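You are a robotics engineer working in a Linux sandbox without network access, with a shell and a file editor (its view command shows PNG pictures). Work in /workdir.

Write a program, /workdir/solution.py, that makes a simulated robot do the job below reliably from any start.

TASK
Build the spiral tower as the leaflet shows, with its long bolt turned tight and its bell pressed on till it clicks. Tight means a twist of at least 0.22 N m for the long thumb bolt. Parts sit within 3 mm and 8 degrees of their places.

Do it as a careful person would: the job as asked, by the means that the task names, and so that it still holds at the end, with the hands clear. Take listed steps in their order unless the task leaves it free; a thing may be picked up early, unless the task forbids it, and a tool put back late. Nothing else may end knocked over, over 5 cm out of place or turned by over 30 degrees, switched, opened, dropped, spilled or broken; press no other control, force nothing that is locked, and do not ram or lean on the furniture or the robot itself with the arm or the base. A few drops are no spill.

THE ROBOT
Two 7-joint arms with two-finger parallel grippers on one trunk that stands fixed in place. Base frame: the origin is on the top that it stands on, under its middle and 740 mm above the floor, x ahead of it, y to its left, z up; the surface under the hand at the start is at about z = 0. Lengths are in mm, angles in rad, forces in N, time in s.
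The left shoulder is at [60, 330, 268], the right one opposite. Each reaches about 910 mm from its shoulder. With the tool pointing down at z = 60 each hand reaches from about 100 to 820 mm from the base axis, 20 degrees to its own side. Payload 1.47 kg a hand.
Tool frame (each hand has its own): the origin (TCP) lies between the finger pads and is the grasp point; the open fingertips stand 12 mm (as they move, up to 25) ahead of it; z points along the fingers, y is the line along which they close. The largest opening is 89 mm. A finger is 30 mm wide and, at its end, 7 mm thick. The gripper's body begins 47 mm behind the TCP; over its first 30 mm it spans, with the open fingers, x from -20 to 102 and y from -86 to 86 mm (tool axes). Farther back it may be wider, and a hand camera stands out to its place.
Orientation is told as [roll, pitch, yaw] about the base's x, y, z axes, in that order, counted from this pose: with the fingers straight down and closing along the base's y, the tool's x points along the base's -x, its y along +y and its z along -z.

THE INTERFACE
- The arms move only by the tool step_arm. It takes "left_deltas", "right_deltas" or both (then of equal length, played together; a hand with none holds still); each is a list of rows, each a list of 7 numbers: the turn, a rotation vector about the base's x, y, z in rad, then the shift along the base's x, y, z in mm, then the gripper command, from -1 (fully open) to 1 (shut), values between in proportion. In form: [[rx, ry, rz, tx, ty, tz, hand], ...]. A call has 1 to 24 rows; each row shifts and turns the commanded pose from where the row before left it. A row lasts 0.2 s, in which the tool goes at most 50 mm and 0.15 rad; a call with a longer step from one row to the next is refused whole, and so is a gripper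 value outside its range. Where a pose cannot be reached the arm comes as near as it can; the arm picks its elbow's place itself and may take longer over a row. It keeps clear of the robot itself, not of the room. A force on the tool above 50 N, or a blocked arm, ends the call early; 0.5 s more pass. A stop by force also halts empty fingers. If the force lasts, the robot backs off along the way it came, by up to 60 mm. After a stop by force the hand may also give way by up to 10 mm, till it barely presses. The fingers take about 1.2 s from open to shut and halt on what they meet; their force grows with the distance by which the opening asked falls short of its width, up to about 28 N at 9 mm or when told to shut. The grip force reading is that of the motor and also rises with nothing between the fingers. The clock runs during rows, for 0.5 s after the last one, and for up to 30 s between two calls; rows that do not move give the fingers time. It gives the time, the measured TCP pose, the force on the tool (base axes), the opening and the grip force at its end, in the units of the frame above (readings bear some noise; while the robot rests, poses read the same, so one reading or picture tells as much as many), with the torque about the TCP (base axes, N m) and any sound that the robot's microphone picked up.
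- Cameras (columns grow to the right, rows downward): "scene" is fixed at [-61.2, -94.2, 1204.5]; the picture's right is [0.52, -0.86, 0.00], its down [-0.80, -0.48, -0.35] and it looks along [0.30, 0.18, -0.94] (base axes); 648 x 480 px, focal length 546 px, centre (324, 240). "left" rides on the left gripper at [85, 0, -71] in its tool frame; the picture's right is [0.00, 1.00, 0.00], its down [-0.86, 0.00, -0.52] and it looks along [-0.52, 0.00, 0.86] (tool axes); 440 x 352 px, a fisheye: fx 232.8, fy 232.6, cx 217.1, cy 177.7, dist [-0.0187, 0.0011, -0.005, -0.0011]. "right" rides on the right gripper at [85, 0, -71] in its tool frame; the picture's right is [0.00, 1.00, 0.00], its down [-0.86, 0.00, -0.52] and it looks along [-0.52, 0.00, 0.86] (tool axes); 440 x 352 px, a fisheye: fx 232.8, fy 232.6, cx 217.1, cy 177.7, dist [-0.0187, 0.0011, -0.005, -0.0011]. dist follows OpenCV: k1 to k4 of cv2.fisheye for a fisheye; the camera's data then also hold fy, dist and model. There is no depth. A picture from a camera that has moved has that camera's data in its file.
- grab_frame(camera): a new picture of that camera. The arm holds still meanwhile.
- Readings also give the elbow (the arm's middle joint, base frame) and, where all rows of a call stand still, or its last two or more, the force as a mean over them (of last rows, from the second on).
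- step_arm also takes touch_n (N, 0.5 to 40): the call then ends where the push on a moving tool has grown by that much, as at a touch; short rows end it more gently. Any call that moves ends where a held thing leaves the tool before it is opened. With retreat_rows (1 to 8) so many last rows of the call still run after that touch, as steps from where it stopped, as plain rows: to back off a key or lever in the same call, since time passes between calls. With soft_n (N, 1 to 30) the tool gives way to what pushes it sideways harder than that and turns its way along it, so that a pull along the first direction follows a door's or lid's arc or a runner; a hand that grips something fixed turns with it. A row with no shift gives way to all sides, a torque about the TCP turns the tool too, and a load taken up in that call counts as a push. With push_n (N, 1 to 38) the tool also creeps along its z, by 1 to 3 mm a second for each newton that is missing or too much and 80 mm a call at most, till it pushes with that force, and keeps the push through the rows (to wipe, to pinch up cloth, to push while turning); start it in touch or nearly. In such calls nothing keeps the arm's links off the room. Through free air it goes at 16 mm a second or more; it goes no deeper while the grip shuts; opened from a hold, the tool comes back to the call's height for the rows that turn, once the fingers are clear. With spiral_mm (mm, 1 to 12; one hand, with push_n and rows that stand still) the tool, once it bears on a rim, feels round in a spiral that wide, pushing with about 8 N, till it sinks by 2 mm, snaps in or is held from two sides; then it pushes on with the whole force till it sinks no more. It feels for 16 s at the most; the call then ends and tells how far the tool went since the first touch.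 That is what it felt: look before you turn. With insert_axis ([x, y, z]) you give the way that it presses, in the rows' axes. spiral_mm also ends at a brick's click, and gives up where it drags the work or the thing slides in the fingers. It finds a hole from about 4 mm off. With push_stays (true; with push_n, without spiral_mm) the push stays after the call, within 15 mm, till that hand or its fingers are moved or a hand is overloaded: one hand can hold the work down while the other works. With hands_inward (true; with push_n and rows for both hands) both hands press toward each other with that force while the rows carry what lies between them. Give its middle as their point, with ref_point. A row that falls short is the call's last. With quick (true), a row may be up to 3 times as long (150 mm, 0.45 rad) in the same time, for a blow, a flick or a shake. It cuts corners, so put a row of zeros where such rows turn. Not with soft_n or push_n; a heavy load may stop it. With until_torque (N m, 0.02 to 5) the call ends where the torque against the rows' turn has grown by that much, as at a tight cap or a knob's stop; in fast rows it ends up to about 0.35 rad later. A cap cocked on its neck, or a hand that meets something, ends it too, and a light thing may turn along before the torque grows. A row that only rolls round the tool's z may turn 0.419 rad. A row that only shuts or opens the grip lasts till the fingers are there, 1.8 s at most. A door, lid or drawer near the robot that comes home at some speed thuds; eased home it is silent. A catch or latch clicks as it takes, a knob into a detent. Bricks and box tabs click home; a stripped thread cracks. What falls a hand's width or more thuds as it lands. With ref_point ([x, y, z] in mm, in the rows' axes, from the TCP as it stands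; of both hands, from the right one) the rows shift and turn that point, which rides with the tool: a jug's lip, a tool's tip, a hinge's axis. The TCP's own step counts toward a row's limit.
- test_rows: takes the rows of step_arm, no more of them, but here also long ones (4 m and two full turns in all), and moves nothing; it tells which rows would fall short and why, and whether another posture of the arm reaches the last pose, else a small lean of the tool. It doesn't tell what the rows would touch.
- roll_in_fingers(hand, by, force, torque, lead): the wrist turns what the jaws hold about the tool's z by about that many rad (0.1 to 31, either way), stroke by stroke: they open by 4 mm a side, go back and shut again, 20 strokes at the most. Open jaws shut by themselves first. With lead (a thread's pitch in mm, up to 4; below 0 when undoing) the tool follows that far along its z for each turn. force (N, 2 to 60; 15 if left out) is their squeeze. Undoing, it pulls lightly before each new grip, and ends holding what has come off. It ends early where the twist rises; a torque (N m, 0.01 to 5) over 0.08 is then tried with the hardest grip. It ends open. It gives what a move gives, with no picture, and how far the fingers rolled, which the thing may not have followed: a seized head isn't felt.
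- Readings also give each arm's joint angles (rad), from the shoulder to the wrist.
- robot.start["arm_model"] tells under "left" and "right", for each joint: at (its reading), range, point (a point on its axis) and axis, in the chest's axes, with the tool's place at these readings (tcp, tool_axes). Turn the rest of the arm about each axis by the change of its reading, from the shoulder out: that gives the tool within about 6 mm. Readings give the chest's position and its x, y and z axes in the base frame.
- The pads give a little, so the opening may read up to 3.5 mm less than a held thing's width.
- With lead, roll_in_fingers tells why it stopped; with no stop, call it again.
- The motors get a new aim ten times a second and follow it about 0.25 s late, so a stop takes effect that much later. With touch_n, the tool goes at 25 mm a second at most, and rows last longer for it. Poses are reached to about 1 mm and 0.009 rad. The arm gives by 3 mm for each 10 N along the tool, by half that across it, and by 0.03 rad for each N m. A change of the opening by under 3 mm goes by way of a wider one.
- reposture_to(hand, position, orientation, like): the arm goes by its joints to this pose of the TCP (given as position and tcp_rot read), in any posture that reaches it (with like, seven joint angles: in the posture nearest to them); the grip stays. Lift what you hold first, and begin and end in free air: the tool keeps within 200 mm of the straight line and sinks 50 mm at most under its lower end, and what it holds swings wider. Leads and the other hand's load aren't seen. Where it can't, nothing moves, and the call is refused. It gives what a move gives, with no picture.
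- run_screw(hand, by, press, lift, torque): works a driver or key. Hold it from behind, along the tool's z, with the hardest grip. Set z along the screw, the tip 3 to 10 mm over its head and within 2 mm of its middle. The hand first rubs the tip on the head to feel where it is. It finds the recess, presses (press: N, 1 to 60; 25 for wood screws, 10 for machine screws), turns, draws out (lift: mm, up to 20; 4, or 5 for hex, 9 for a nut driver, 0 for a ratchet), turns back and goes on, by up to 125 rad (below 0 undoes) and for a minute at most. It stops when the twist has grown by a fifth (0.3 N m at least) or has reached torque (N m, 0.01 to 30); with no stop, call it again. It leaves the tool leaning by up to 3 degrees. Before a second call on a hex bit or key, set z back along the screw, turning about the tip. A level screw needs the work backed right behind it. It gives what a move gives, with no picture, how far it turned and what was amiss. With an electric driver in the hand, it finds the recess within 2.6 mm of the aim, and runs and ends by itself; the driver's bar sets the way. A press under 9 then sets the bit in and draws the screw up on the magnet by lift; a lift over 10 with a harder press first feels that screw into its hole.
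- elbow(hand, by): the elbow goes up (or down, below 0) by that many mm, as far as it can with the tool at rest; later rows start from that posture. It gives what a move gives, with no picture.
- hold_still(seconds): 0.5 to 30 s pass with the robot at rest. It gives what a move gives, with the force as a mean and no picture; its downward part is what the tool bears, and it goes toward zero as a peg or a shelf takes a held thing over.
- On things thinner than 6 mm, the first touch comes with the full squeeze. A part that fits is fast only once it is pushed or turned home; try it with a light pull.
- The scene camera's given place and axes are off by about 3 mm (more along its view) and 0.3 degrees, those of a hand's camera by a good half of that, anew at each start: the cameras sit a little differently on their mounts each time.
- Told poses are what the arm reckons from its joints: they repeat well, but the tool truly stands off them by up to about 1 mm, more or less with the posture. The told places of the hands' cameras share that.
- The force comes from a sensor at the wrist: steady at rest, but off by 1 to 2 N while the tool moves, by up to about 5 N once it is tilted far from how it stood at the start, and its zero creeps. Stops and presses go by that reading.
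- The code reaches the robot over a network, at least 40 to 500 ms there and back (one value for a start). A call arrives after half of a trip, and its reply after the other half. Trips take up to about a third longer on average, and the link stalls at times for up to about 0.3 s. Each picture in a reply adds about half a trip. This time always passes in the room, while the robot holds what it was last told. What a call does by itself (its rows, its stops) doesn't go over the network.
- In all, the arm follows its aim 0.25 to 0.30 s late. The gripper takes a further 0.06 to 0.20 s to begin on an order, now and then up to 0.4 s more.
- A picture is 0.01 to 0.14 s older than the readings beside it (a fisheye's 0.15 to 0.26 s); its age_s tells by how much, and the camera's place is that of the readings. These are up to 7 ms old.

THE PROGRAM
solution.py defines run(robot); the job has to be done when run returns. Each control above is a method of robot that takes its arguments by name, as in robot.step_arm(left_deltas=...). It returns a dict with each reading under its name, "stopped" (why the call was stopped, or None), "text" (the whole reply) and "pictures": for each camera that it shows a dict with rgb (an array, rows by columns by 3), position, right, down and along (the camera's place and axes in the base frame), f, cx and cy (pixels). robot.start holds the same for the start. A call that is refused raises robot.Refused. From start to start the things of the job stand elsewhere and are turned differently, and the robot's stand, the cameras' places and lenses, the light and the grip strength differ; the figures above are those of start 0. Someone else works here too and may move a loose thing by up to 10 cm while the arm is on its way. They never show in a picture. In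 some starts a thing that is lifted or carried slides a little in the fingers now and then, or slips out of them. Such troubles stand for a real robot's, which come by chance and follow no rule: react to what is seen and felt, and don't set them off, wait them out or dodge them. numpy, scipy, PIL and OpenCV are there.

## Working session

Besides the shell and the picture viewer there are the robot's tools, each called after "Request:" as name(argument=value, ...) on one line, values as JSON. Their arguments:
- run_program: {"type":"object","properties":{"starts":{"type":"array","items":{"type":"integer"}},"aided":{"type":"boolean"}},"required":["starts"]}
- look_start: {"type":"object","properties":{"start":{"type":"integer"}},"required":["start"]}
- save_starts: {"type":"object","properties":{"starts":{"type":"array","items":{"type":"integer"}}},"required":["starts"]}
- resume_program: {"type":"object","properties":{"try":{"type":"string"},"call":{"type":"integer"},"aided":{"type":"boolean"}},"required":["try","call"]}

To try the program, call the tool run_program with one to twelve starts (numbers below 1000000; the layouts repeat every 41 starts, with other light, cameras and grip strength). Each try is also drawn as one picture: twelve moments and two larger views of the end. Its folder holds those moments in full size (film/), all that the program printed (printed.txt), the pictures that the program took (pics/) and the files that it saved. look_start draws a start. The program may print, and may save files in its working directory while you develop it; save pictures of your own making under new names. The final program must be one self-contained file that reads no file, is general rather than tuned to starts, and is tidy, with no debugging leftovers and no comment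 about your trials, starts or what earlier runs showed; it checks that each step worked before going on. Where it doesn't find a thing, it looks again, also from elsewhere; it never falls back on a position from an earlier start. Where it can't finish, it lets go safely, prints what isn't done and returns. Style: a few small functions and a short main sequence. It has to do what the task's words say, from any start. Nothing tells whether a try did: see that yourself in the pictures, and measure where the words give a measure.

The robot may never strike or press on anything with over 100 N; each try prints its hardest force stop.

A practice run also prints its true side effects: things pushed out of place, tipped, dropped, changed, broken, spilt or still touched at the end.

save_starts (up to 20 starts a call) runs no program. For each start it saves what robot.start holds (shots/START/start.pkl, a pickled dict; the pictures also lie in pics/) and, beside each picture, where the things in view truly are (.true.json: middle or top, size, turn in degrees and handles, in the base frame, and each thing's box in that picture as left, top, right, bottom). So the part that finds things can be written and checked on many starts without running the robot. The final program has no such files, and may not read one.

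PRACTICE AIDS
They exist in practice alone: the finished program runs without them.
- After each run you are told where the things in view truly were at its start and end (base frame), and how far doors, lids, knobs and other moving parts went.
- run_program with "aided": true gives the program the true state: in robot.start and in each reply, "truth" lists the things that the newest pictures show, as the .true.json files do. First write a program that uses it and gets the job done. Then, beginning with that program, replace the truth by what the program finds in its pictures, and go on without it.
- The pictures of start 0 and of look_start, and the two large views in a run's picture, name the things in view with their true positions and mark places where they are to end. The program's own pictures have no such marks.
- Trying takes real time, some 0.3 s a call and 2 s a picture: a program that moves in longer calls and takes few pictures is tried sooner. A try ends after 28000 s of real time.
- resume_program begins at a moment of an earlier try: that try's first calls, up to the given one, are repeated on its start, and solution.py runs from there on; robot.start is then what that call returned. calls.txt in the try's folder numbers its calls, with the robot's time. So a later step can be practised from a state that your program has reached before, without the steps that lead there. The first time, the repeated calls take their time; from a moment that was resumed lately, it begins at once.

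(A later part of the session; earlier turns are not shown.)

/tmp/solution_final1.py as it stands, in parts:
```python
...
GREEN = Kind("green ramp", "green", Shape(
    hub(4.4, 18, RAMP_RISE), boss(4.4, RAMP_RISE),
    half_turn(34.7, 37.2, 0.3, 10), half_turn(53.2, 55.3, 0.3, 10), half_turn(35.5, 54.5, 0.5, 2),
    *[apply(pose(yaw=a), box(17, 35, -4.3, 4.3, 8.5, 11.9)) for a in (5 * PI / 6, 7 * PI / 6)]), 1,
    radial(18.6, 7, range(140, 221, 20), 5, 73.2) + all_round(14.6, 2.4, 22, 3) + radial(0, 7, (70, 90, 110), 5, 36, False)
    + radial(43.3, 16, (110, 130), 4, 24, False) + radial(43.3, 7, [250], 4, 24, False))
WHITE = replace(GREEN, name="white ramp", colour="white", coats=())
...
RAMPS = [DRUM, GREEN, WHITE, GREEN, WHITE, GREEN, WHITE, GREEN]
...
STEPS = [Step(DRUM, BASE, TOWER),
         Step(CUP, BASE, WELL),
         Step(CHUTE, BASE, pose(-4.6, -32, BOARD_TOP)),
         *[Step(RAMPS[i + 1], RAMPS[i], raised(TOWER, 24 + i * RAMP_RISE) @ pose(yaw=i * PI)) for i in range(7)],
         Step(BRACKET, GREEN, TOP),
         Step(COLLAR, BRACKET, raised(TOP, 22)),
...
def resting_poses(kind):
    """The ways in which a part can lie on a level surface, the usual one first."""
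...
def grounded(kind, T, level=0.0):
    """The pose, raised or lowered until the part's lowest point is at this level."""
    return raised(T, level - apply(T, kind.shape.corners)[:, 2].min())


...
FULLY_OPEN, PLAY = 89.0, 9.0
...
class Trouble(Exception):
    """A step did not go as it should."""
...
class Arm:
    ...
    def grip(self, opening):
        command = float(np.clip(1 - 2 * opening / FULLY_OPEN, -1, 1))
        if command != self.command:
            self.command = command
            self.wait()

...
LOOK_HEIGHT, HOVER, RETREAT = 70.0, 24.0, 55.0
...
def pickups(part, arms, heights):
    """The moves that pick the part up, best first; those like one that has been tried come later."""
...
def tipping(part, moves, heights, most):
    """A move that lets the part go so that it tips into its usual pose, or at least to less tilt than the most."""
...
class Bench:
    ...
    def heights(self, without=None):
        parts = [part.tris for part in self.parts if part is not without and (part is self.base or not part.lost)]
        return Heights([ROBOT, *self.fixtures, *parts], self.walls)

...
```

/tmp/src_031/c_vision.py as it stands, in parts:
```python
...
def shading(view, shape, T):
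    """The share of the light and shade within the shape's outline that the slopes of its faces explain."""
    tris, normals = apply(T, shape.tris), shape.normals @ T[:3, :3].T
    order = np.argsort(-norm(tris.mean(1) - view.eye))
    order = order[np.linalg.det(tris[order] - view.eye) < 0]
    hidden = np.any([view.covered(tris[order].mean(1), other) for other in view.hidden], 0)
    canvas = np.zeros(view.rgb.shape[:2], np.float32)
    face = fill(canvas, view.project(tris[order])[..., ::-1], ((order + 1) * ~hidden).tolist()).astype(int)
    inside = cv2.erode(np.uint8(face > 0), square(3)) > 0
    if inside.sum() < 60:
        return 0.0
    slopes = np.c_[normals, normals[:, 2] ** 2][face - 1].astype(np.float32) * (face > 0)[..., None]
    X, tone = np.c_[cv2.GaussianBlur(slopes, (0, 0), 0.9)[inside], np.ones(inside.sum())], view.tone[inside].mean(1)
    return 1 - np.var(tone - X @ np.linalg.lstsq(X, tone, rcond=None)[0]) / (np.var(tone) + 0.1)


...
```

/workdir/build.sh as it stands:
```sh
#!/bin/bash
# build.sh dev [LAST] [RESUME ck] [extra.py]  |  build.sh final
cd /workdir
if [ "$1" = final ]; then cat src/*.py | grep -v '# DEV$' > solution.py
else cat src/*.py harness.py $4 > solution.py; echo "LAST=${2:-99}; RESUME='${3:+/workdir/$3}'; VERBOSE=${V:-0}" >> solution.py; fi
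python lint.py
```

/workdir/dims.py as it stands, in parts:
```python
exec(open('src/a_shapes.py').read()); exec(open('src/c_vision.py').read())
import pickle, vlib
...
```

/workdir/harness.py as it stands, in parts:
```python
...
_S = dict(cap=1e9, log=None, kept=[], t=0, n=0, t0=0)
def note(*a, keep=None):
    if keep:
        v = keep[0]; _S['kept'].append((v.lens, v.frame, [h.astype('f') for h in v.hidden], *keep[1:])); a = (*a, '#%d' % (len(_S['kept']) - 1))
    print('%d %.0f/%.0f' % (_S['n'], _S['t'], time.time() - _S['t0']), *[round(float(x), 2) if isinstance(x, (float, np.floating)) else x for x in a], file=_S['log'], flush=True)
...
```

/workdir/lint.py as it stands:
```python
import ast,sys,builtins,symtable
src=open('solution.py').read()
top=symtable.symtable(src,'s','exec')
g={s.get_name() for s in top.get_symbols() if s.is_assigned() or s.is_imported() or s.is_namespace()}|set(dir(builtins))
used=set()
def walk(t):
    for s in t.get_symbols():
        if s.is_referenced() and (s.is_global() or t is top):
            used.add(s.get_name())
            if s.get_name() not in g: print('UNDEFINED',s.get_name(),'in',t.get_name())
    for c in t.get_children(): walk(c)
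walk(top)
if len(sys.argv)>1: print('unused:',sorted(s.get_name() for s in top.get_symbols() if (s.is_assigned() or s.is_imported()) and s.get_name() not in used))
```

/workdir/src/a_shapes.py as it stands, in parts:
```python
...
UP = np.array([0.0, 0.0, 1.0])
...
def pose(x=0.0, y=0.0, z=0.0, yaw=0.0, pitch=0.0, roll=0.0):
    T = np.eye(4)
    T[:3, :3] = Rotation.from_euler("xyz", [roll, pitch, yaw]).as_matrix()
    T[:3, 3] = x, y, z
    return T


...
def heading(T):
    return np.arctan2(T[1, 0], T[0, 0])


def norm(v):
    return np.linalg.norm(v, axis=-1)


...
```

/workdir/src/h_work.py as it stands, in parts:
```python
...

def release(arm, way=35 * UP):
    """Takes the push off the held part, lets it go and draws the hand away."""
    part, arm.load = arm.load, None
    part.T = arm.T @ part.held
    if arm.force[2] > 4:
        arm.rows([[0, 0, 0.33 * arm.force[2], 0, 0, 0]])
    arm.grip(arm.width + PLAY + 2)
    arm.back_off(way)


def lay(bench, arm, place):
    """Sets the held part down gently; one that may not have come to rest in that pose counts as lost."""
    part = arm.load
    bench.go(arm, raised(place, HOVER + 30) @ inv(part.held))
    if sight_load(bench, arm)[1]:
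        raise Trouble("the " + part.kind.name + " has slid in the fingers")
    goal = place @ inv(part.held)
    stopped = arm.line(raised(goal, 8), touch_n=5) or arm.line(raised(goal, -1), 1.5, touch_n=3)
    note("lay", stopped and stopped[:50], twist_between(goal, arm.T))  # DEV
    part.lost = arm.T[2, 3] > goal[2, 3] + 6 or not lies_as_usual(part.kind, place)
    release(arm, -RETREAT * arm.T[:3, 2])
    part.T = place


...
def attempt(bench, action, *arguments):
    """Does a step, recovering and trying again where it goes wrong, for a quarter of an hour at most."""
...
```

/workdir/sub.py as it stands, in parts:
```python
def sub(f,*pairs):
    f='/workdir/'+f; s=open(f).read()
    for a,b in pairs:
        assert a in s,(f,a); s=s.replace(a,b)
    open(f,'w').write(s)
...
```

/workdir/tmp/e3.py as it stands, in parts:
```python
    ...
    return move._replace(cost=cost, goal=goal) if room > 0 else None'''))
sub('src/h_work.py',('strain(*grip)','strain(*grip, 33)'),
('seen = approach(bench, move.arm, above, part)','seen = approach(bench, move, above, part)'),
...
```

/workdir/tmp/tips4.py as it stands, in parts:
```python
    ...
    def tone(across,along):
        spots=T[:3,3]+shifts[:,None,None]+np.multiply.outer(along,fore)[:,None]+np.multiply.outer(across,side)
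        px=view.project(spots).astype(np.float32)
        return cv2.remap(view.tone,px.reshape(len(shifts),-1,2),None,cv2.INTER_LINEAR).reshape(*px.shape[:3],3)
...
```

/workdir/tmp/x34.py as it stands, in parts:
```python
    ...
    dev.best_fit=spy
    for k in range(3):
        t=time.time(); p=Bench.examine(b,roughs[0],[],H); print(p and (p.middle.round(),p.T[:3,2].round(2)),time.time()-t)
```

```bash
cd /workdir && cp -r src /tmp/src_034 && cat > tmp/e2.py <<'E'
from sub import *
sub('src/c_vision.py',
('''    """The share of the light and shade within the shape's outline that the slopes of its faces explain."""''',
 '''    """The share of the light and shade within the shape's outline, soft shadows apart, that its faces' slopes explain."""'''),
('''    X, tone = np.c_[cv2.GaussianBlur(slopes, (0, 0), 0.9)[inside], np.ones(inside.sum())], view.tone[inside].mean(1)
    return 1 - np.var(tone - X @ np.linalg.lstsq(X, tone, rcond=None)[0]) / (np.var(tone) + 0.1)
''','''    places, tone = np.argwhere(inside) / 100, view.tone[inside].mean(1)
    shadow = np.c_[np.ones(len(places)), places, places ** 2, places.prod(1)]
    without, with_slopes = (np.var(tone - X @ np.linalg.lstsq(X, tone, rcond=None)[0]) + 0.1
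                            for X in (shadow, np.c_[shadow, cv2.GaussianBlur(slopes, (0, 0), 0.9)[inside]]))
    return 1 - with_slopes / without
'''))
sub('src/h_work.py',
('def release(arm, way=35 * UP):','def release(arm, way=35 * UP, play=PLAY + 2):'),
('    arm.grip(arm.width + PLAY + 2)\n','    arm.grip(arm.width + play)\n'),
('''    release(arm, -RETREAT * arm.T[:3, 2])
    part.T = place
''','''    snug = part.lost and part.kind in RAMPS[1:]   # fingers that open wider wedge between hub and channel
    release(arm, -RETREAT * arm.T[:3, 2], 5 if snug else PLAY + 2)
    part.T = place
    if part.lost:
        arm.grip(0)
        note("empty?", arm.width)  # DEV
        if arm.width > 2:
            arm.load, part.width = part, arm.width
            raise Trouble("the " + part.kind.name + " still hangs on the fingers")
'''))
E
./py tmp/e2.py; cat > tmp/inj_flip.py <<'E'

# ---- a ramp is taken for upside down, so that it is really turned over and must be set right again
_release = release
def EXTRA(b):
    global release
    old = int(abs(b.base.T[0, 3] * 10)) % 3 == 0
    if old: release = lambda arm, way=35 * UP, play=11: _release(arm, way, 11)
    note('VARIANT', 'old play' if old else 'snug')
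    _S['cap'] = _S['t'] + 480
    for p in sorted((p for p in b.parts if p.kind in (GREEN, WHITE)), key=lambda p: -sum(min(norm(p.middle - q.middle), 200) for q in b.parts)):
        T0 = p.T; p.T = grounded(p.kind, pose(*T0[:2, 3], 0, heading(T0)) @ pose(yaw=-heading(resting_poses(p.kind)[1])) @ resting_poses(p.kind)[1], T0[2, 3])
        ms = [m for m in pickups(p, b.arms, b.heights()) if m.width == 36]
        if tipping(p, ms, b.heights(without=p), 2.5): break
        p.T = T0
    note('INJECT', p.kind.name, p.middle)
    attempt(b, fetch, p, STEPS[3 + (p.kind is WHITE)].place); note('INJECT done', p.T[:3, 2])
E
./build.sh dev 0 "" tmp/inj_flip.py; sed -i 's/range(3):\n        t=time/range(1):/' tmp/x34.py; sed -i 's/for k in range(3):/for k in range(1):/' tmp/x34.py; OMP_NUM_THREADS=1 ./py tmp/x34.py | cut -c1-200 | tail -4
```

```text
  best_fit 8 -0.99 -> 27.43 [561.8 250.3   0.1] [-0.02 -0.01  1.  ] [(0.66, 0.24, 937), (0.67, 0.27, 879), (0.64, 0.37, 899)]
  best_fit 1 -1.0 -> 27.43 [561.8 250.3   0.1] [-0.02 -0.01  1.  ] [(0.66, 0.24, 937), (0.67, 0.27, 879), (0.64, 0.37, 899)]
  best_fit 5 1.0 -> 27.61 [562.3 249.9  -0.7] [ 0.02 -0.    1.  ] [(0.65, 0.25, 939), (0.66, 0.27, 875), (0.63, 0.4, 899)]
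(array([562., 231.,  10.]), array([ 0.02, -0.  ,  1.  ])) 35.58531475067139
```

Request:
run_program(starts=[34,2,5,9,12,21], aided=true)

```text
start 34: the program ran to its end; ended at 257 s after 104 calls; force stops 0; side effects: none; picture: runs/035_start34/film.png
truly, at the start (base frame, mm): spiral tower base middle [333.0, -109.0, 14.0], turned -90.0 degrees; foot drum middle [375.0, -365.0, 19.0], turned -82.0 degrees; catch cup middle [174.0, -416.0, 8.0], turned -60.0 degrees; run-out chute middle [402.0, -289.0, 21.0], turned -79.0 degrees; spiral ramp middle [169.0, 135.0, 11.0], turned 176.0 degrees; spiral ramp middle [366.0, 272.0, 15.0], turned -4.0 degrees; spiral ramp middle [478.0, -642.0, 11.0], turned -170.0 degrees; spiral ramp middle [463.0, 130.0, 15.0], turned -2.0 degrees; spiral ramp middle [568.0, 256.0, 11.0], turned 73.0 degrees; spiral ramp middle [247.0, 275.0, 15.0], turned 122.0 degrees; spiral ramp middle [366.0, 130.0, 15.0], turned -3.0 degrees; funnel bracket middle [167.0, -148.0, 11.0], turned 129.0 degrees; brass collar middle [192.0, -264.0, 4.0], turned -14.0 degrees; ball funnel middle [463.0, -174.0, 16.0], turned 75.0 degrees; bell post middle [400.0, -581.0, 22.0], turned 97.0 degrees; long thumb bolt middle [249.0, -555.0, 13.0], turned 10.0 degrees
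truly, at the end (base frame, mm): spiral tower base middle [333.0, -109.0, 14.0], turned -90.0 degrees; foot drum middle [375.0, -365.0, 19.0], turned -82.0 degrees; catch cup middle [174.0, -416.0, 8.0], turned -60.0 degrees; run-out chute middle [402.0, -289.0, 21.0], turned -79.0 degrees; spiral ramp middle [169.0, 135.0, 11.0], turned 176.0 degrees; spiral ramp middle [366.0, 272.0, 15.0], turned -4.0 degrees; spiral ramp middle [478.0, -642.0, 11.0], turned -170.0 degrees; spiral ramp middle [463.0, 130.0, 15.0], turned -2.0 degrees; spiral ramp middle [470.0, -28.0, 11.0], turned 169.0 degrees; spiral ramp middle [247.0, 275.0, 15.0], turned 122.0 degrees; spiral ramp middle [366.0, 130.0, 15.0], turned -3.0 degrees; funnel bracket middle [167.0, -148.0, 11.0], turned 129.0 degrees; brass collar middle [192.0, -264.0, 4.0], turned -14.0 degrees; ball funnel middle [463.0, -174.0, 16.0], turned 75.0 degrees; bell post middle [400.0, -581.0, 22.0], turned 97.0 degrees; long thumb bolt middle [249.0, -555.0, 13.0], turned 10.0 degrees

start 2: the program ran to its end; ended at 249 s after 107 calls; force stops 0; side effects: none; picture: runs/035_start2/film.png
truly, at the start (base frame, mm): spiral tower base middle [343.0, -33.0, 14.0], turned 88.0 degrees; foot drum middle [177.0, -74.0, 15.0], turned 125.0 degrees; catch cup middle [420.0, -543.0, 8.0], turned -110.0 degrees; run-out chute middle [384.0, -205.0, 21.0], turned 102.0 degrees; spiral ramp middle [170.0, 35.0, 11.0], turned 81.0 degrees; spiral ramp middle [381.0, 422.0, 15.0], turned 101.0 degrees; spiral ramp middle [184.0, -196.0, 14.0], turned -167.0 degrees; spiral ramp middle [442.0, 275.0, 15.0], turned -5.0 degrees; spiral ramp middle [522.0, 477.0, 14.0], turned 26.0 degrees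; spiral ramp middle [256.0, 426.0, 15.0], turned -3.0 degrees; spiral ramp middle [345.0, 280.0, 15.0], turned -6.0 degrees; funnel bracket middle [477.0, -284.0, 15.0], turned -147.0 degrees; brass collar middle [564.0, -289.0, 4.0], turned -98.0 degrees; ball funnel middle [475.0, -31.0, 16.0], turned -141.0 degrees; bell post middle [448.0, -464.0, 22.0], turned 72.0 degrees; long thumb bolt middle [307.0, -503.0, 11.0], turned 168.0 degrees
truly, at the end (base frame, mm): spiral tower base middle [343.0, -33.0, 14.0], turned 88.0 degrees; foot drum middle [177.0, -74.0, 15.0], turned 125.0 degrees; catch cup middle [420.0, -543.0, 8.0], turned -110.0 degrees; run-out chute middle [384.0, -205.0, 21.0], turned 102.0 degrees; spiral ramp middle [170.0, 35.0, 11.0], turned 81.0 degrees; spiral ramp middle [384.0, 423.0, 15.0], turned 100.0 degrees; spiral ramp middle [184.0, -196.0, 14.0], turned -167.0 degrees; spiral ramp middle [445.0, 276.0, 15.0], turned -5.0 degrees; spiral ramp middle [380.0, 134.0, 11.0], turned 71.0 degrees; spiral ramp middle [259.0, 428.0, 15.0], turned -3.0 degrees; spiral ramp middle [348.0, 282.0, 15.0], turned -6.0 degrees; funnel bracket middle [477.0, -284.0, 15.0], turned -147.0 degrees; brass collar middle [564.0, -289.0, 4.0], turned -98.0 degrees; ball funnel middle [475.0, -31.0, 16.0], turned -141.0 degrees; bell post middle [448.0, -464.0, 22.0], turned 72.0 degrees; long thumb bolt middle [307.0, -503.0, 11.0], turned 168.0 degrees

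start 5: the program ran to its end; ended at 306 s after 111 calls; force stops 0; side effects: none; picture: runs/035_start5/film.png
truly, at the start (base frame, mm): spiral tower base middle [320.0, -205.0, 14.0], turned -90.0 degrees; foot drum middle [197.0, -304.0, 15.0], turned 67.0 degrees; catch cup middle [281.0, -580.0, 12.0], turned -139.0 degrees; run-out chute middle [397.0, -735.0, 17.0], turned -43.0 degrees; spiral ramp middle [234.0, 100.0, 15.0], turned 79.0 degrees; spiral ramp middle [348.0, 193.0, 15.0], turned -4.0 degrees; spiral ramp middle [354.0, -433.0, 15.0], turned -113.0 degrees; spiral ramp middle [443.0, 38.0, 15.0], turned -174.0 degrees; spiral ramp middle [526.0, 231.0, 13.0], turned 64.0 degrees; spiral ramp middle [234.0, 279.0, 14.0], turned 144.0 degrees; spiral ramp middle [349.0, 50.0, 15.0], turned -3.0 degrees; funnel bracket middle [569.0, -667.0, 11.0], turned -47.0 degrees; brass collar middle [166.0, -535.0, 4.0], turned -136.0 degrees; ball funnel middle [399.0, -545.0, 20.0], turned 51.0 degrees; bell post middle [351.0, -350.0, 22.0], turned 89.0 degrees; long thumb bolt middle [133.0, -609.0, 9.0], turned 36.0 degrees
truly, at the end (base frame, mm): spiral tower base middle [320.0, -205.0, 14.0], turned -90.0 degrees; foot drum middle [197.0, -304.0, 15.0], turned 67.0 degrees; catch cup middle [281.0, -580.0, 12.0], turned -139.0 degrees; run-out chute middle [397.0, -735.0, 17.0], turned -43.0 degrees; spiral ramp middle [234.0, 100.0, 15.0], turned 79.0 degrees; spiral ramp middle [348.0, 193.0, 15.0], turned -4.0 degrees; spiral ramp middle [354.0, -433.0, 15.0], turned -113.0 degrees; spiral ramp middle [443.0, 38.0, 15.0], turned -174.0 degrees; spiral ramp middle [380.0, 333.0, 11.0], turned 65.0 degrees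; spiral ramp middle [234.0, 279.0, 14.0], turned 144.0 degrees; spiral ramp middle [349.0, 50.0, 15.0], turned -3.0 degrees; funnel bracket middle [569.0, -667.0, 11.0], turned -47.0 degrees; brass collar middle [166.0, -535.0, 4.0], turned -136.0 degrees; ball funnel middle [399.0, -545.0, 20.0], turned 51.0 degrees; long thumb bolt middle [133.0, -609.0, 9.0], turned 36.0 degrees; brass bell middle [487.0, -190.0, 14.0], turned 122.0 degrees

start 9: the program ran to its end; ended at 396 s after 154 calls; force stops 0; side effects: none; picture: runs/035_start9/film.png
truly, at the start (base frame, mm): spiral tower base middle [227.0, -43.0, 14.0], turned 4.0 degrees; foot drum middle [484.0, -114.0, 15.0], turned 26.0 degrees; catch cup middle [172.0, -513.0, 8.0], turned -89.0 degrees; run-out chute middle [425.0, -485.0, 21.0], turned -9.0 degrees; spiral ramp middle [183.0, 159.0, 11.0], turned -54.0 degrees; spiral ramp middle [366.0, 322.0, 15.0], turned -4.0 degrees; spiral ramp middle [334.0, -271.0, 15.0], turned -99.0 degrees; spiral ramp middle [463.0, 180.0, 15.0], turned -2.0 degrees; spiral ramp middle [463.0, 321.0, 15.0], turned 1.0 degrees; spiral ramp middle [209.0, 391.0, 13.0], turned -140.0 degrees; spiral ramp middle [338.0, 169.0, 15.0], turned 144.0 degrees; funnel bracket middle [193.0, -221.0, 11.0], turned -155.0 degrees; brass collar middle [201.0, -345.0, 4.0], turned 126.0 degrees; ball funnel middle [483.0, -421.0, 20.0], turned -97.0 degrees; bell post middle [364.0, -561.0, 22.0], turned 44.0 degrees; long thumb bolt middle [537.0, -561.0, 9.0], turned -67.0 degrees
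truly, at the end (base frame, mm): spiral tower base middle [227.0, -43.0, 14.0], turned 4.0 degrees; foot drum middle [484.0, -114.0, 15.0], turned 26.0 degrees; catch cup middle [172.0, -513.0, 8.0], turned -89.0 degrees; run-out chute middle [425.0, -485.0, 21.0], turned -9.0 degrees; spiral ramp middle [413.0, 3.0, 11.0], turned -159.0 degrees; spiral ramp middle [366.0, 322.0, 15.0], turned -4.0 degrees; spiral ramp middle [334.0, -271.0, 15.0], turned -99.0 degrees; spiral ramp middle [463.0, 180.0, 15.0], turned -2.0 degrees; spiral ramp middle [463.0, 321.0, 15.0], turned 1.0 degrees; spiral ramp middle [209.0, 391.0, 13.0], turned -140.0 degrees; spiral ramp middle [338.0, 169.0, 15.0], turned 144.0 degrees; funnel bracket middle [193.0, -221.0, 11.0], turned -155.0 degrees; brass collar middle [201.0, -345.0, 4.0], turned 126.0 degrees; ball funnel middle [483.0, -421.0, 20.0], turned -97.0 degrees; bell post middle [364.0, -561.0, 22.0], turned 44.0 degrees; long thumb bolt middle [537.0, -561.0, 9.0], turned -67.0 degrees

start 12: the program ran to its end; ended at 404 s after 153 calls; force stops 0; side effects: none; picture: runs/035_start12/film.png
truly, at the start (base frame, mm): spiral tower base middle [357.0, -172.0, 14.0], turned 3.0 degrees; foot drum middle [180.0, -183.0, 15.0], turned 125.0 degrees; catch cup middle [176.0, -404.0, 8.0], turned 31.0 degrees; run-out chute middle [160.0, -521.0, 17.0], turned -169.0 degrees; spiral ramp middle [179.0, 9.0, 14.0], turned -142.0 degrees; spiral ramp middle [338.0, 183.0, 15.0], turned -2.0 degrees; spiral ramp middle [298.0, -417.0, 15.0], turned -5.0 degrees; spiral ramp middle [440.0, 43.0, 15.0], turned 0.0 degrees; spiral ramp middle [500.0, 258.0, 14.0], turned 26.0 degrees; spiral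 ramp middle [227.0, 186.0, 15.0], turned 169.0 degrees; spiral ramp middle [343.0, 40.0, 15.0], turned -1.0 degrees; funnel bracket middle [321.0, -710.0, 11.0], turned -125.0 degrees; brass collar middle [473.0, -713.0, 4.0], turned 66.0 degrees; ball funnel middle [623.0, -529.0, 16.0], turned -48.0 degrees; bell post middle [451.0, -334.0, 22.0], turned 28.0 degrees; long thumb bolt middle [238.0, -545.0, 15.0], turned 133.0 degrees
truly, at the end (base frame, mm): spiral tower base middle [357.0, -172.0, 14.0], turned 3.0 degrees; foot drum middle [180.0, -183.0, 15.0], turned 125.0 degrees; catch cup middle [176.0, -404.0, 8.0], turned 31.0 degrees; run-out chute middle [160.0, -521.0, 17.0], turned -169.0 degrees; spiral ramp middle [179.0, 9.0, 14.0], turned -142.0 degrees; spiral ramp middle [338.0, 183.0, 15.0], turned -2.0 degrees; spiral ramp middle [298.0, -417.0, 15.0], turned -5.0 degrees; spiral ramp middle [439.0, 39.0, 15.0], turned -8.0 degrees; spiral ramp middle [431.0, 167.0, 15.0], turned 13.0 degrees; spiral ramp middle [227.0, 186.0, 15.0], turned 169.0 degrees; spiral ramp middle [343.0, 40.0, 15.0], turned -1.0 degrees; funnel bracket middle [321.0, -710.0, 11.0], turned -125.0 degrees; brass collar middle [473.0, -713.0, 4.0], turned 66.0 degrees; ball funnel middle [623.0, -529.0, 16.0], turned -48.0 degrees; long thumb bolt middle [238.0, -545.0, 15.0], turned 133.0 degrees; brass bell middle [404.0, -468.0, 18.0], turned -122.0 degrees

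start 21: the program ran to its end; ended at 282 s after 107 calls; force stops 0; side effects: none; picture: runs/035_start21/film.png
truly, at the start (base frame, mm): spiral tower base middle [193.0, -45.0, 14.0], turned 23.0 degrees; foot drum middle [441.0, -65.0, 15.0], turned -104.0 degrees; catch cup middle [290.0, -453.0, 12.0], turned 180.0 degrees; run-out chute middle [267.0, -301.0, 21.0], turned -13.0 degrees; spiral ramp middle [174.0, 172.0, 11.0], turned -42.0 degrees; spiral ramp middle [334.0, 346.0, 15.0], turned 98.0 degrees; spiral ramp middle [356.0, -291.0, 15.0], turned 2.0 degrees; spiral ramp middle [355.0, 179.0, 15.0], turned 92.0 degrees; spiral ramp middle [470.0, 316.0, 15.0], turned -151.0 degrees; spiral ramp middle [195.0, 284.0, 15.0], turned 137.0 degrees; spiral ramp middle [390.0, 36.0, 11.0], turned 12.0 degrees; funnel bracket middle [426.0, -153.0, 11.0], turned 58.0 degrees; brass collar middle [255.0, -591.0, 4.0], turned -94.0 degrees; ball funnel middle [550.0, -395.0, 16.0], turned -81.0 degrees; bell post middle [292.0, -244.0, 26.0], turned -108.0 degrees; long thumb bolt middle [261.0, -363.0, 11.0], turned -106.0 degrees
truly, at the end (base frame, mm): spiral tower base middle [193.0, -45.0, 14.0], turned 23.0 degrees; foot drum middle [441.0, -65.0, 15.0], turned -104.0 degrees; catch cup middle [290.0, -453.0, 12.0], turned 180.0 degrees; run-out chute middle [267.0, -301.0, 21.0], turned -13.0 degrees; spiral ramp middle [174.0, 172.0, 11.0], turned -42.0 degrees; spiral ramp middle [334.0, 346.0, 15.0], turned 98.0 degrees; spiral ramp middle [356.0, -291.0, 15.0], turned 2.0 degrees; spiral ramp middle [355.0, 179.0, 15.0], turned 92.0 degrees; spiral ramp middle [411.0, 276.0, 15.0], turned 119.0 degrees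; spiral ramp middle [195.0, 284.0, 15.0], turned 137.0 degrees; spiral ramp middle [390.0, 36.0, 11.0], turned 12.0 degrees; funnel bracket middle [426.0, -153.0, 11.0], turned 58.0 degrees; brass collar middle [255.0, -591.0, 4.0], turned -94.0 degrees; ball funnel middle [550.0, -395.0, 16.0], turned -81.0 degrees; bell post middle [292.0, -244.0, 26.0], turned -108.0 degrees; long thumb bolt middle [261.0, -363.0, 11.0], turned -106.0 degrees
```

```bash
cd /workdir; for s in 34 2 5 9 12 21; do echo == $s; grep -A200 VARIANT runs/035_start$s/log.txt | grep -E "VARIANT|INJECT|plan|TROUBLE|empty|gripped|examine|lay |down " | awk '$3!="examine" || $1!=p {print} {if($3=="examine")p=$1}' | cut -c1-175 | sed 's/  */ /g' | awk '$3!="plan" || prev!="plan" {print} {prev=$3}'; done
```

```text
== 34
48 74/156 VARIANT old play
48 74/161 INJECT green ramp [569.39 255.22 6.95]
48 74/271 plan left 6.84 False 36 [13.67 0.03 -9.61] [-0.91 0. 0.42] [305.94 156.73 65.51] 0.45
57 150/416 down None [-0.11 0.24 0.35 0. -0. -0. ] [ 0. -0.6 1. ]
58 151/417 gripped 38.0
62 155/428 TROUBLE stopped (left hand): the held thing left the tool; the commanded pose is now the measured one
77 183/544 examine green ramp 16 0.67 940 [620.85 328. 10.89] [ 0.03 -0.02 1. ] #2
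77 183/545 plan left 2.32 True 73.2 [-14.25 11.96 19.57] [-0. -0. -1.] [346.09 -68.17 46.15] 1.0
88 228/590 down None [-0.24 0.1 -0.48 -0. 0.01 0. ] [-0.3 0. 0.4]
89 230/593 gripped 73.9
91 231/596 INJECT done [-0. 0. 1.]
99 250/632 lay stopped in row 7 (left hand): the force on the too [-0.03 -0.22 1.12 0. 0. -0. ]
== 2
51 80/235 VARIANT snug
51 80/239 INJECT green ramp [522.76 475.65 6.95]
51 80/337 plan left 5.98 False 73.2 [-17.13 7.13 -14.71] [-0.24 -0.66 0.71] [372.18 517.49 63.54] 0.45
63 156/462 down None [-0.54 0.17 0.05 0. -0. 0. ] [-0.5 0.8 -0.3]
64 158/464 gripped 68.0
66 159/469 TROUBLE the fingers missed the green ramp
81 183/544 examine green ramp 16 0.67 942 [523.17 477.44 13.43] [0.04 0.05 1. ] #2
81 183/545 plan left 2.49 True 73.2 [-18.6 0. 19.57] [-0. -0. -1.] [328.66 -72.67 46.06] 1.0
92 227/587 down None [ 0.96 -0.14 -0.85 -0. -0. 0. ] [-0.5 0.5 -0.1]
93 228/593 gripped 73.7
95 229/599 INJECT done [0.03 0.05 1. ]
103 243/624 lay stopped in row 6 (left hand): the force on the too [-0.35 -0.63 1.1 0. -0. 0. ]
== 5
51 88/245 VARIANT snug
51 88/249 INJECT green ramp [527.65 230.36 6.95]
51 88/349 plan left 6.71 False 36 [13.67 0.03 -9.61] [-0.91 0. 0.42] [383.7 322.56 61.43] 0.45
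68 206/540 down None [-0.12 0.51 -0.79 0. 0. 0. ] [-0.1 -0.9 -0.3]
69 208/543 gripped 67.9
71 210/547 TROUBLE the fingers missed the green ramp
88 239/667 examine green ramp 16 0.69 931 [528.17 230.94 11.87] [0.04 0.05 1. ] #3
88 239/669 plan left 2.55 True 73.2 [-14.28 -11.95 20.09] [ 0. -0. -1.] [ 332.51 -164.4 45.83] 1.0
96 283/705 down None [-0.91 -0.27 0.01 -0. -0.01 -0. ] [ 0.2 -0.4 -0.9]
97 285/708 gripped 73.8
99 286/713 INJECT done [0. 0. 1.]
107 300/737 lay stopped in row 7 (left hand): the force on the too [ 0.32 0.55 0.05 0. 0. -0. ]
== 9
51 84/249 VARIANT snug
51 84/258 INJECT green ramp [182.35 158. 6.95]
51 84/350 plan left 6.18 False 73.2 [-17.13 7.13 -14.71] [-0.24 -0.66 0.71] [365.13 -7.1 63.54] 0.45
60 159/477 down None [ 0.21 -0.21 -0.88 -0. 0. 0. ] [ 0.1 -0.1 -0.2]
61 161/479 gripped 73.6
67 170/497 TROUBLE the green ramp has slid in the fingers
73 180/511 lay None [-0.59 0.16 -1.31 -0. -0.01 -0. ]
76 185/517 empty? 0.0
91 212/641 examine green ramp 16 0.75 969 [443.92 4.03 6.81] [-0.09 0.02 -1. ] #5
91 212/677 plan right 6.52 False 73.2 [-19.51 -0.18 -12.05] [ 0.31 -0.85 0.42] [379.61 13.93 61.18] 0.45
100 279/757 down None [ 0.26 -0. 0.09 0.01 -0. 0.01] [ 0.5 -0.7 0.9]
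101 281/760 gripped 73.2
110 295/783 lay None [-0.11 -0.18 -0.86 -0. -0. 0. ]
113 300/787 empty? 0.0
131 333/879 examine green ramp 16 0.71 884 [407.77 5.66 11.16] [-0. 0.01 1. ] #11
131 333/880 plan right 2.06 True 73.2 [-17.48 6.36 19.57] [-0. -0. -1.] [185.52 -33.01 45.9 ] 1.0
139 375/914 down None [-0.05 0.49 0.12 0. 0. -0. ] [ 0.3 0.1 -0.2]
140 376/916 gripped 73.6
142 377/920 INJECT done [ 0. -0. 1.]
150 389/938 lay None [ 0.85 0.08 0.59 0. -0. 0. ]
== 12
52 89/252 VARIANT snug
52 89/258 INJECT green ramp [501.61 256.46 6.95]
52 89/367 plan left 6.17 False 73.2 [-17.13 7.13 -14.71] [-0.24 -0.66 0.71] [392.13 135.55 67.58] 0.45
61 165/499 down None [ 0.99 0.14 -0.11 -0.01 0. 0. ] [-0.4 0.3 0.3]
62 167/501 gripped 73.6
69 177/521 TROUBLE the green ramp has slid in the fingers
75 189/536 lay None [-0.36 0.01 -0.79 -0. -0. -0. ]
78 193/541 empty? 0.0
92 216/688 examine green ramp 16 0.69 968 [421.08 119.01 14.18] [-0. -0.1 -1. ] #5
92 216/721 plan left 6.11 False 73.2 [-16.92 -6.83 -14.79] [-0.24 0.66 0.71] [396.99 152.26 63.35] 0.45
100 282/800 down None [ 0.05 -0.07 -0.77 0.01 0. -0. ] [0. 0. 0.4]
101 283/803 gripped 73.3
110 299/830 lay None [ 0.49 -0.22 -1.14 -0. -0. 0. ]
113 303/835 empty? 0.0
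127 331/931 examine green ramp 16 0.69 940 [427.07 168.92 15.05] [-0. -0. 1.] #11
127 331/933 plan right 2.08 True 73.2 [-14.25 -11.96 19.57] [-0. -0. -1.] [ 316.17 -161.93 45.86] 1.0
136 379/976 down None [-0.15 0.01 0.66 0. -0. -0. ] [0. 0.4 0.2]
137 381/979 gripped 74.0
139 382/983 INJECT done [-0. 0. 1.]
147 397/1012 lay None [ 0.27 0.29 0.44 -0. 0. -0. ]
== 21
51 93/271 VARIANT snug
51 93/276 INJECT green ramp [469.97 316.42 10.95]
51 93/378 plan left 6.45 False 73.2 [-19.49 -0.14 -12.35] [ 0.31 -0.85 0.42] [393.07 246.77 65.13] 0.45
63 174/519 down None [ 0.12 -0.59 0.27 0. -0. 0. ] [ 0. -1.5 2. ]
64 176/522 gripped 67.7
66 177/526 TROUBLE the fingers missed the green ramp
84 211/661 examine green ramp 16 0.7 883 [469.28 314.8 15.88] [ 0. -0.01 1. ] #2
84 211/664 plan left 3.3 True 73.2 [-17.48 -6.36 19.57] [-0. -0. -1.] [151.61 -48.16 46.02] 1.0
92 258/701 down None [-0.15 -0.06 0.2 0. 0. -0.01] [ 0.2 0.2 -0.2]
93 260/704 gripped 73.7
95 261/708 INJECT done [-0. 0. 1.]
103 275/735 lay stopped in row 7 (left hand): the force on the too [ 0.49 0.24 1.31 0.01 -0. 0. ]
```

```bash
cd /workdir && ./build.sh final && grep -n "note(\|DEV\|open(\|pickle\|truth" solution.py; awk 'length>130' solution.py | wc -l; cp solution.py /tmp/solution_final2.py; diff /tmp/solution_final1.py solution.py
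```

```text
0
420c420
<     """The share of the light and shade within the shape's outline that the slopes of its faces explain."""
---
>     """The share of the light and shade within the shape's outline, soft shadows apart, that its faces' slopes explain."""
431,432c431,435
<     X, tone = np.c_[cv2.GaussianBlur(slopes, (0, 0), 0.9)[inside], np.ones(inside.sum())], view.tone[inside].mean(1)
<     return 1 - np.var(tone - X @ np.linalg.lstsq(X, tone, rcond=None)[0]) / (np.var(tone) + 0.1)
---
>     places, tone = np.argwhere(inside) / 100, view.tone[inside].mean(1)
>     shadow = np.c_[np.ones(len(places)), places, places ** 2, places.prod(1)]
>     without, with_slopes = (np.var(tone - X @ np.linalg.lstsq(X, tone, rcond=None)[0]) + 0.1
>                             for X in (shadow, np.c_[shadow, cv2.GaussianBlur(slopes, (0, 0), 0.9)[inside]]))
>     return 1 - with_slopes / without
1578c1581
< def release(arm, way=35 * UP):
---
> def release(arm, way=35 * UP, play=PLAY + 2):
1584c1587
<     arm.grip(arm.width + PLAY + 2)
---
>     arm.grip(arm.width + play)
1597c1600,1601
<     release(arm, -RETREAT * arm.T[:3, 2])
---
>     snug = part.lost and part.kind in RAMPS[1:]   # fingers that open wider wedge between hub and channel
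>     release(arm, -RETREAT * arm.T[:3, 2], 5 if snug else PLAY + 2)
1598a1603,1607
>     if part.lost:
>         arm.grip(0)
>         if arm.width > 2:
>             arm.load, part.width = part, arm.width
>             raise Trouble("the " + part.kind.name + " still hangs on the fingers")
```

Request:
run_program(starts=[36,37,38,39,40], aided=false)

```text
start 36: the program ran to its end; ended at 1158 s after 651 calls; force stops 0; side effects: none; picture: runs/036_start36/film.png
truly, at the start (base frame, mm): spiral tower base middle [312.0, -91.0, 14.0], turned -96.0 degrees; foot drum middle [360.0, -429.0, 19.0], turned 45.0 degrees; catch cup middle [443.0, -634.0, 8.0], turned 45.0 degrees; run-out chute middle [172.0, -271.0, 17.0], turned -176.0 degrees; spiral ramp middle [161.0, 20.0, 11.0], turned -5.0 degrees; spiral ramp middle [313.0, 328.0, 15.0], turned 154.0 degrees; spiral ramp middle [115.0, -539.0, 11.0], turned -100.0 degrees; spiral ramp middle [412.0, 178.0, 15.0], turned -4.0 degrees; spiral ramp middle [418.0, 319.0, 15.0], turned -1.0 degrees; spiral ramp middle [642.0, 279.0, 11.0], turned -167.0 degrees; spiral ramp middle [315.0, 182.0, 15.0], turned -5.0 degrees; funnel bracket middle [284.0, -441.0, 15.0], turned -177.0 degrees; brass collar middle [285.0, -536.0, 8.0], turned -178.0 degrees; ball funnel middle [600.0, -475.0, 16.0], turned 40.0 degrees; bell post middle [436.0, -259.0, 22.0], turned 134.0 degrees; long thumb bolt middle [335.0, -308.0, 13.0], turned -77.0 degrees
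truly, at the end (base frame, mm): spiral tower base middle [312.0, -92.0, 14.0], turned -96.0 degrees; catch cup middle [273.0, -147.0, 30.0], turned 129.0 degrees; run-out chute middle [281.0, -83.0, 39.0], turned -97.0 degrees; spiral ramp middle [332.0, -36.0, 57.0], turned -97.0 degrees; spiral ramp middle [328.0, -71.0, 93.0], turned 83.0 degrees; spiral ramp middle [332.0, -35.0, 129.0], turned -97.0 degrees; spiral ramp middle [328.0, -71.0, 69.0], turned 83.0 degrees; spiral ramp middle [332.0, -35.0, 105.0], turned -97.0 degrees; spiral ramp middle [328.0, -71.0, 117.0], turned 83.0 degrees; spiral ramp middle [332.0, -36.0, 81.0], turned -97.0 degrees; funnel bracket middle [350.0, -44.0, 141.0], turned -97.0 degrees; brass collar middle [330.0, -53.0, 156.0], turned -98.0 degrees; ball funnel middle [371.0, -35.0, 160.0], turned 110.0 degrees; bell post middle [274.0, -148.0, 36.0], turned -49.0 degrees; long thumb bolt middle [329.0, -53.0, 99.0], turned -113.0 degrees; brass bell middle [274.0, -148.0, 56.0], turned 52.0 degrees

start 37: the program ran to its end; ended at 1400 s after 725 calls; force stops 0; side effects: none; picture: runs/036_start37/film.png
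truly, at the start (base frame, mm): spiral tower base middle [209.0, 35.0, 14.0], turned -178.0 degrees; foot drum middle [356.0, -357.0, 19.0], turned 53.0 degrees; catch cup middle [341.0, -264.0, 12.0], turned 177.0 degrees; run-out chute middle [263.0, -419.0, 21.0], turned -6.0 degrees; spiral ramp middle [177.0, 236.0, 14.0], turned -151.0 degrees; spiral ramp middle [347.0, 392.0, 15.0], turned -144.0 degrees; spiral ramp middle [366.0, -471.0, 14.0], turned -163.0 degrees; spiral ramp middle [389.0, 251.0, 15.0], turned 63.0 degrees; spiral ramp middle [601.0, 331.0, 11.0], turned -148.0 degrees; spiral ramp middle [236.0, 397.0, 15.0], turned 2.0 degrees; spiral ramp middle [433.0, 13.0, 11.0], turned 179.0 degrees; funnel bracket middle [456.0, -116.0, 11.0], turned -45.0 degrees; brass collar middle [589.0, -243.0, 4.0], turned -147.0 degrees; ball funnel middle [169.0, -150.0, 16.0], turned 109.0 degrees; bell post middle [360.0, -152.0, 22.0], turned 125.0 degrees; long thumb bolt middle [283.0, -336.0, 13.0], turned 44.0 degrees
truly, at the end (base frame, mm): spiral tower base middle [210.0, 37.0, 14.0], turned -177.0 degrees; catch cup middle [148.0, 66.0, 30.0], turned 163.0 degrees; run-out chute middle [213.0, 69.0, 39.0], turned -177.0 degrees; spiral ramp middle [268.0, 26.0, 57.0], turned -178.0 degrees; spiral ramp middle [233.0, 25.0, 117.0], turned 2.0 degrees; spiral ramp middle [269.0, 27.0, 129.0], turned -178.0 degrees; spiral ramp middle [233.0, 25.0, 69.0], turned 2.0 degrees; spiral ramp middle [268.0, 27.0, 105.0], turned -178.0 degrees; spiral ramp middle [233.0, 25.0, 93.0], turned 2.0 degrees; spiral ramp middle [268.0, 26.0, 81.0], turned -178.0 degrees; funnel bracket middle [263.0, 7.0, 141.0], turned -178.0 degrees; ball funnel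 middle [275.0, -13.0, 160.0], turned 129.0 degrees; long thumb bolt middle [250.0, 26.0, 99.0], turned -89.0 degrees; brass bell middle [148.0, 66.0, 56.0], turned 5.0 degrees

start 38: the program ran to its end; ended at 1405 s after 703 calls; force stops 0; side effects: none; picture: runs/036_start38/film.png
truly, at the start (base frame, mm): spiral tower base middle [233.0, 37.0, 14.0], turned 179.0 degrees; foot drum middle [395.0, -255.0, 19.0], turned 92.0 degrees; catch cup middle [161.0, -218.0, 8.0], turned 103.0 degrees; run-out chute middle [646.0, -204.0, 17.0], turned 77.0 degrees; spiral ramp middle [370.0, 192.0, 11.0], turned -63.0 degrees; spiral ramp middle [361.0, 479.0, 15.0], turned -3.0 degrees; spiral ramp middle [365.0, -137.0, 15.0], turned 3.0 degrees; spiral ramp middle [460.0, 338.0, 15.0], turned -1.0 degrees; spiral ramp middle [458.0, 479.0, 15.0], turned 2.0 degrees; spiral ramp middle [264.0, 476.0, 15.0], turned 1.0 degrees; spiral ramp middle [287.0, 327.0, 15.0], turned -72.0 degrees; funnel bracket middle [233.0, -427.0, 11.0], turned -144.0 degrees; brass collar middle [339.0, -310.0, 8.0], turned -150.0 degrees; ball funnel middle [412.0, 78.0, 16.0], turned -13.0 degrees; bell post middle [586.0, -162.0, 22.0], turned 68.0 degrees; long thumb bolt middle [438.0, -106.0, 15.0], turned -7.0 degrees
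truly, at the end (base frame, mm): spiral tower base middle [233.0, 37.0, 14.0], turned 179.0 degrees; foot drum middle [273.0, 23.0, 37.0], turned 119.0 degrees; catch cup middle [174.0, 69.0, 30.0], turned 121.0 degrees; run-out chute middle [238.0, 68.0, 39.0], turned 179.0 degrees; spiral ramp middle [290.0, 23.0, 57.0], turned 179.0 degrees; spiral ramp middle [255.0, 23.0, 117.0], turned -1.0 degrees; spiral ramp middle [290.0, 23.0, 81.0], turned 179.0 degrees; spiral ramp middle [255.0, 23.0, 69.0], turned -1.0 degrees; spiral ramp middle [291.0, 23.0, 129.0], turned 179.0 degrees; spiral ramp middle [255.0, 23.0, 93.0], turned -1.0 degrees; spiral ramp middle [291.0, 23.0, 105.0], turned 179.0 degrees; funnel bracket middle [284.0, 4.0, 141.0], turned 179.0 degrees; brass collar middle [273.0, 23.0, 156.0], turned -99.0 degrees; ball funnel middle [296.0, -16.0, 160.0], turned -32.0 degrees; bell post middle [173.0, 69.0, 36.0], turned -80.0 degrees; long thumb bolt middle [273.0, 23.0, 99.0], turned 169.0 degrees

start 39: the program ran to its end; ended at 1086 s after 565 calls; force stops 0; side effects: none; picture: runs/036_start39/film.png
truly, at the start (base frame, mm): spiral tower base middle [318.0, -200.0, 14.0], turned -90.0 degrees; foot drum middle [466.0, -227.0, 15.0], turned 83.0 degrees; catch cup middle [170.0, -497.0, 8.0], turned 136.0 degrees; run-out chute middle [502.0, -728.0, 17.0], turned -145.0 degrees; spiral ramp middle [176.0, 45.0, 13.0], turned -122.0 degrees; spiral ramp middle [337.0, 189.0, 15.0], turned 0.0 degrees; spiral ramp middle [585.0, -569.0, 11.0], turned -165.0 degrees; spiral ramp middle [444.0, 54.0, 15.0], turned 2.0 degrees; spiral ramp middle [434.0, 195.0, 15.0], turned 5.0 degrees; spiral ramp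 middle [170.0, 181.0, 13.0], turned -113.0 degrees; spiral ramp middle [347.0, 48.0, 15.0], turned 1.0 degrees; funnel bracket middle [285.0, -518.0, 15.0], turned -22.0 degrees; brass collar middle [152.0, -592.0, 4.0], turned -8.0 degrees; ball funnel middle [183.0, -270.0, 16.0], turned 158.0 degrees; bell post middle [456.0, -478.0, 26.0], turned 10.0 degrees; long thumb bolt middle [293.0, -633.0, 11.0], turned -58.0 degrees
truly, at the end (base frame, mm): spiral tower base middle [318.0, -200.0, 14.0], turned -90.0 degrees; catch cup middle [287.0, -260.0, 30.0], turned 119.0 degrees; run-out chute middle [286.0, -196.0, 39.0], turned -90.0 degrees; spiral ramp middle [331.0, -142.0, 81.0], turned -90.0 degrees; spiral ramp middle [331.0, -177.0, 93.0], turned 90.0 degrees; spiral ramp middle [331.0, -143.0, 129.0], turned -89.0 degrees; spiral ramp middle [331.0, -178.0, 69.0], turned 90.0 degrees; spiral ramp middle [331.0, -142.0, 105.0], turned -90.0 degrees; spiral ramp middle [331.0, -178.0, 117.0], turned 90.0 degrees; spiral ramp middle [331.0, -142.0, 57.0], turned -90.0 degrees; funnel bracket middle [350.0, -149.0, 141.0], turned -89.0 degrees; brass collar middle [332.0, -160.0, 156.0], turned 97.0 degrees; ball funnel middle [370.0, -138.0, 160.0], turned 177.0 degrees; bell post middle [287.0, -260.0, 36.0], turned 177.0 degrees; long thumb bolt middle [331.0, -160.0, 99.0], turned -108.0 degrees; brass bell middle [287.0, -260.0, 56.0], turned -169.0 degrees

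start 40: the program ran to its end; ended at 1866 s after 792 calls; force stops 0; side effects: none; picture: runs/036_start40/film.png
truly, at the start (base frame, mm): spiral tower base middle [300.0, -101.0, 14.0], turned -87.0 degrees; foot drum middle [165.0, 4.0, 15.0], turned -97.0 degrees; catch cup middle [133.0, -484.0, 8.0], turned 128.0 degrees; run-out chute middle [331.0, -461.0, 21.0], turned 101.0 degrees; spiral ramp middle [260.0, 135.0, 15.0], turned 1.0 degrees; spiral ramp middle [360.0, 277.0, 15.0], turned -5.0 degrees; spiral ramp middle [357.0, -364.0, 15.0], turned -105.0 degrees; spiral ramp middle [456.0, -179.0, 11.0], turned 12.0 degrees; spiral ramp middle [528.0, 175.0, 13.0], turned 68.0 degrees; spiral ramp middle [263.0, 278.0, 15.0], turned -1.0 degrees; spiral ramp middle [357.0, 134.0, 15.0], turned -4.0 degrees; funnel bracket middle [174.0, -317.0, 11.0], turned 113.0 degrees; brass collar middle [450.0, -644.0, 4.0], turned -146.0 degrees; ball funnel middle [164.0, -229.0, 16.0], turned -29.0 degrees; bell post middle [231.0, -247.0, 22.0], turned -40.0 degrees; long thumb bolt middle [452.0, -466.0, 13.0], turned -132.0 degrees
truly, at the end (base frame, mm): spiral tower base middle [300.0, -101.0, 14.0], turned -88.0 degrees; catch cup middle [270.0, -162.0, 30.0], turned 117.0 degrees; run-out chute middle [268.0, -98.0, 39.0], turned -87.0 degrees; spiral ramp middle [311.0, -42.0, 57.0], turned -88.0 degrees; spiral ramp middle [312.0, -78.0, 117.0], turned 92.0 degrees; spiral ramp middle [311.0, -43.0, 105.0], turned -88.0 degrees; spiral ramp middle [312.0, -78.0, 69.0], turned 92.0 degrees; spiral ramp middle [311.0, -43.0, 129.0], turned -88.0 degrees; spiral ramp middle [312.0, -78.0, 93.0], turned 92.0 degrees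; spiral ramp middle [311.0, -43.0, 81.0], turned -88.0 degrees; funnel bracket middle [330.0, -49.0, 141.0], turned -88.0 degrees; ball funnel middle [350.0, -36.0, 160.0], turned -2.0 degrees; long thumb bolt middle [311.0, -60.0, 99.0], turned 171.0 degrees; brass bell middle [271.0, -162.0, 56.0], turned 98.0 degrees
```

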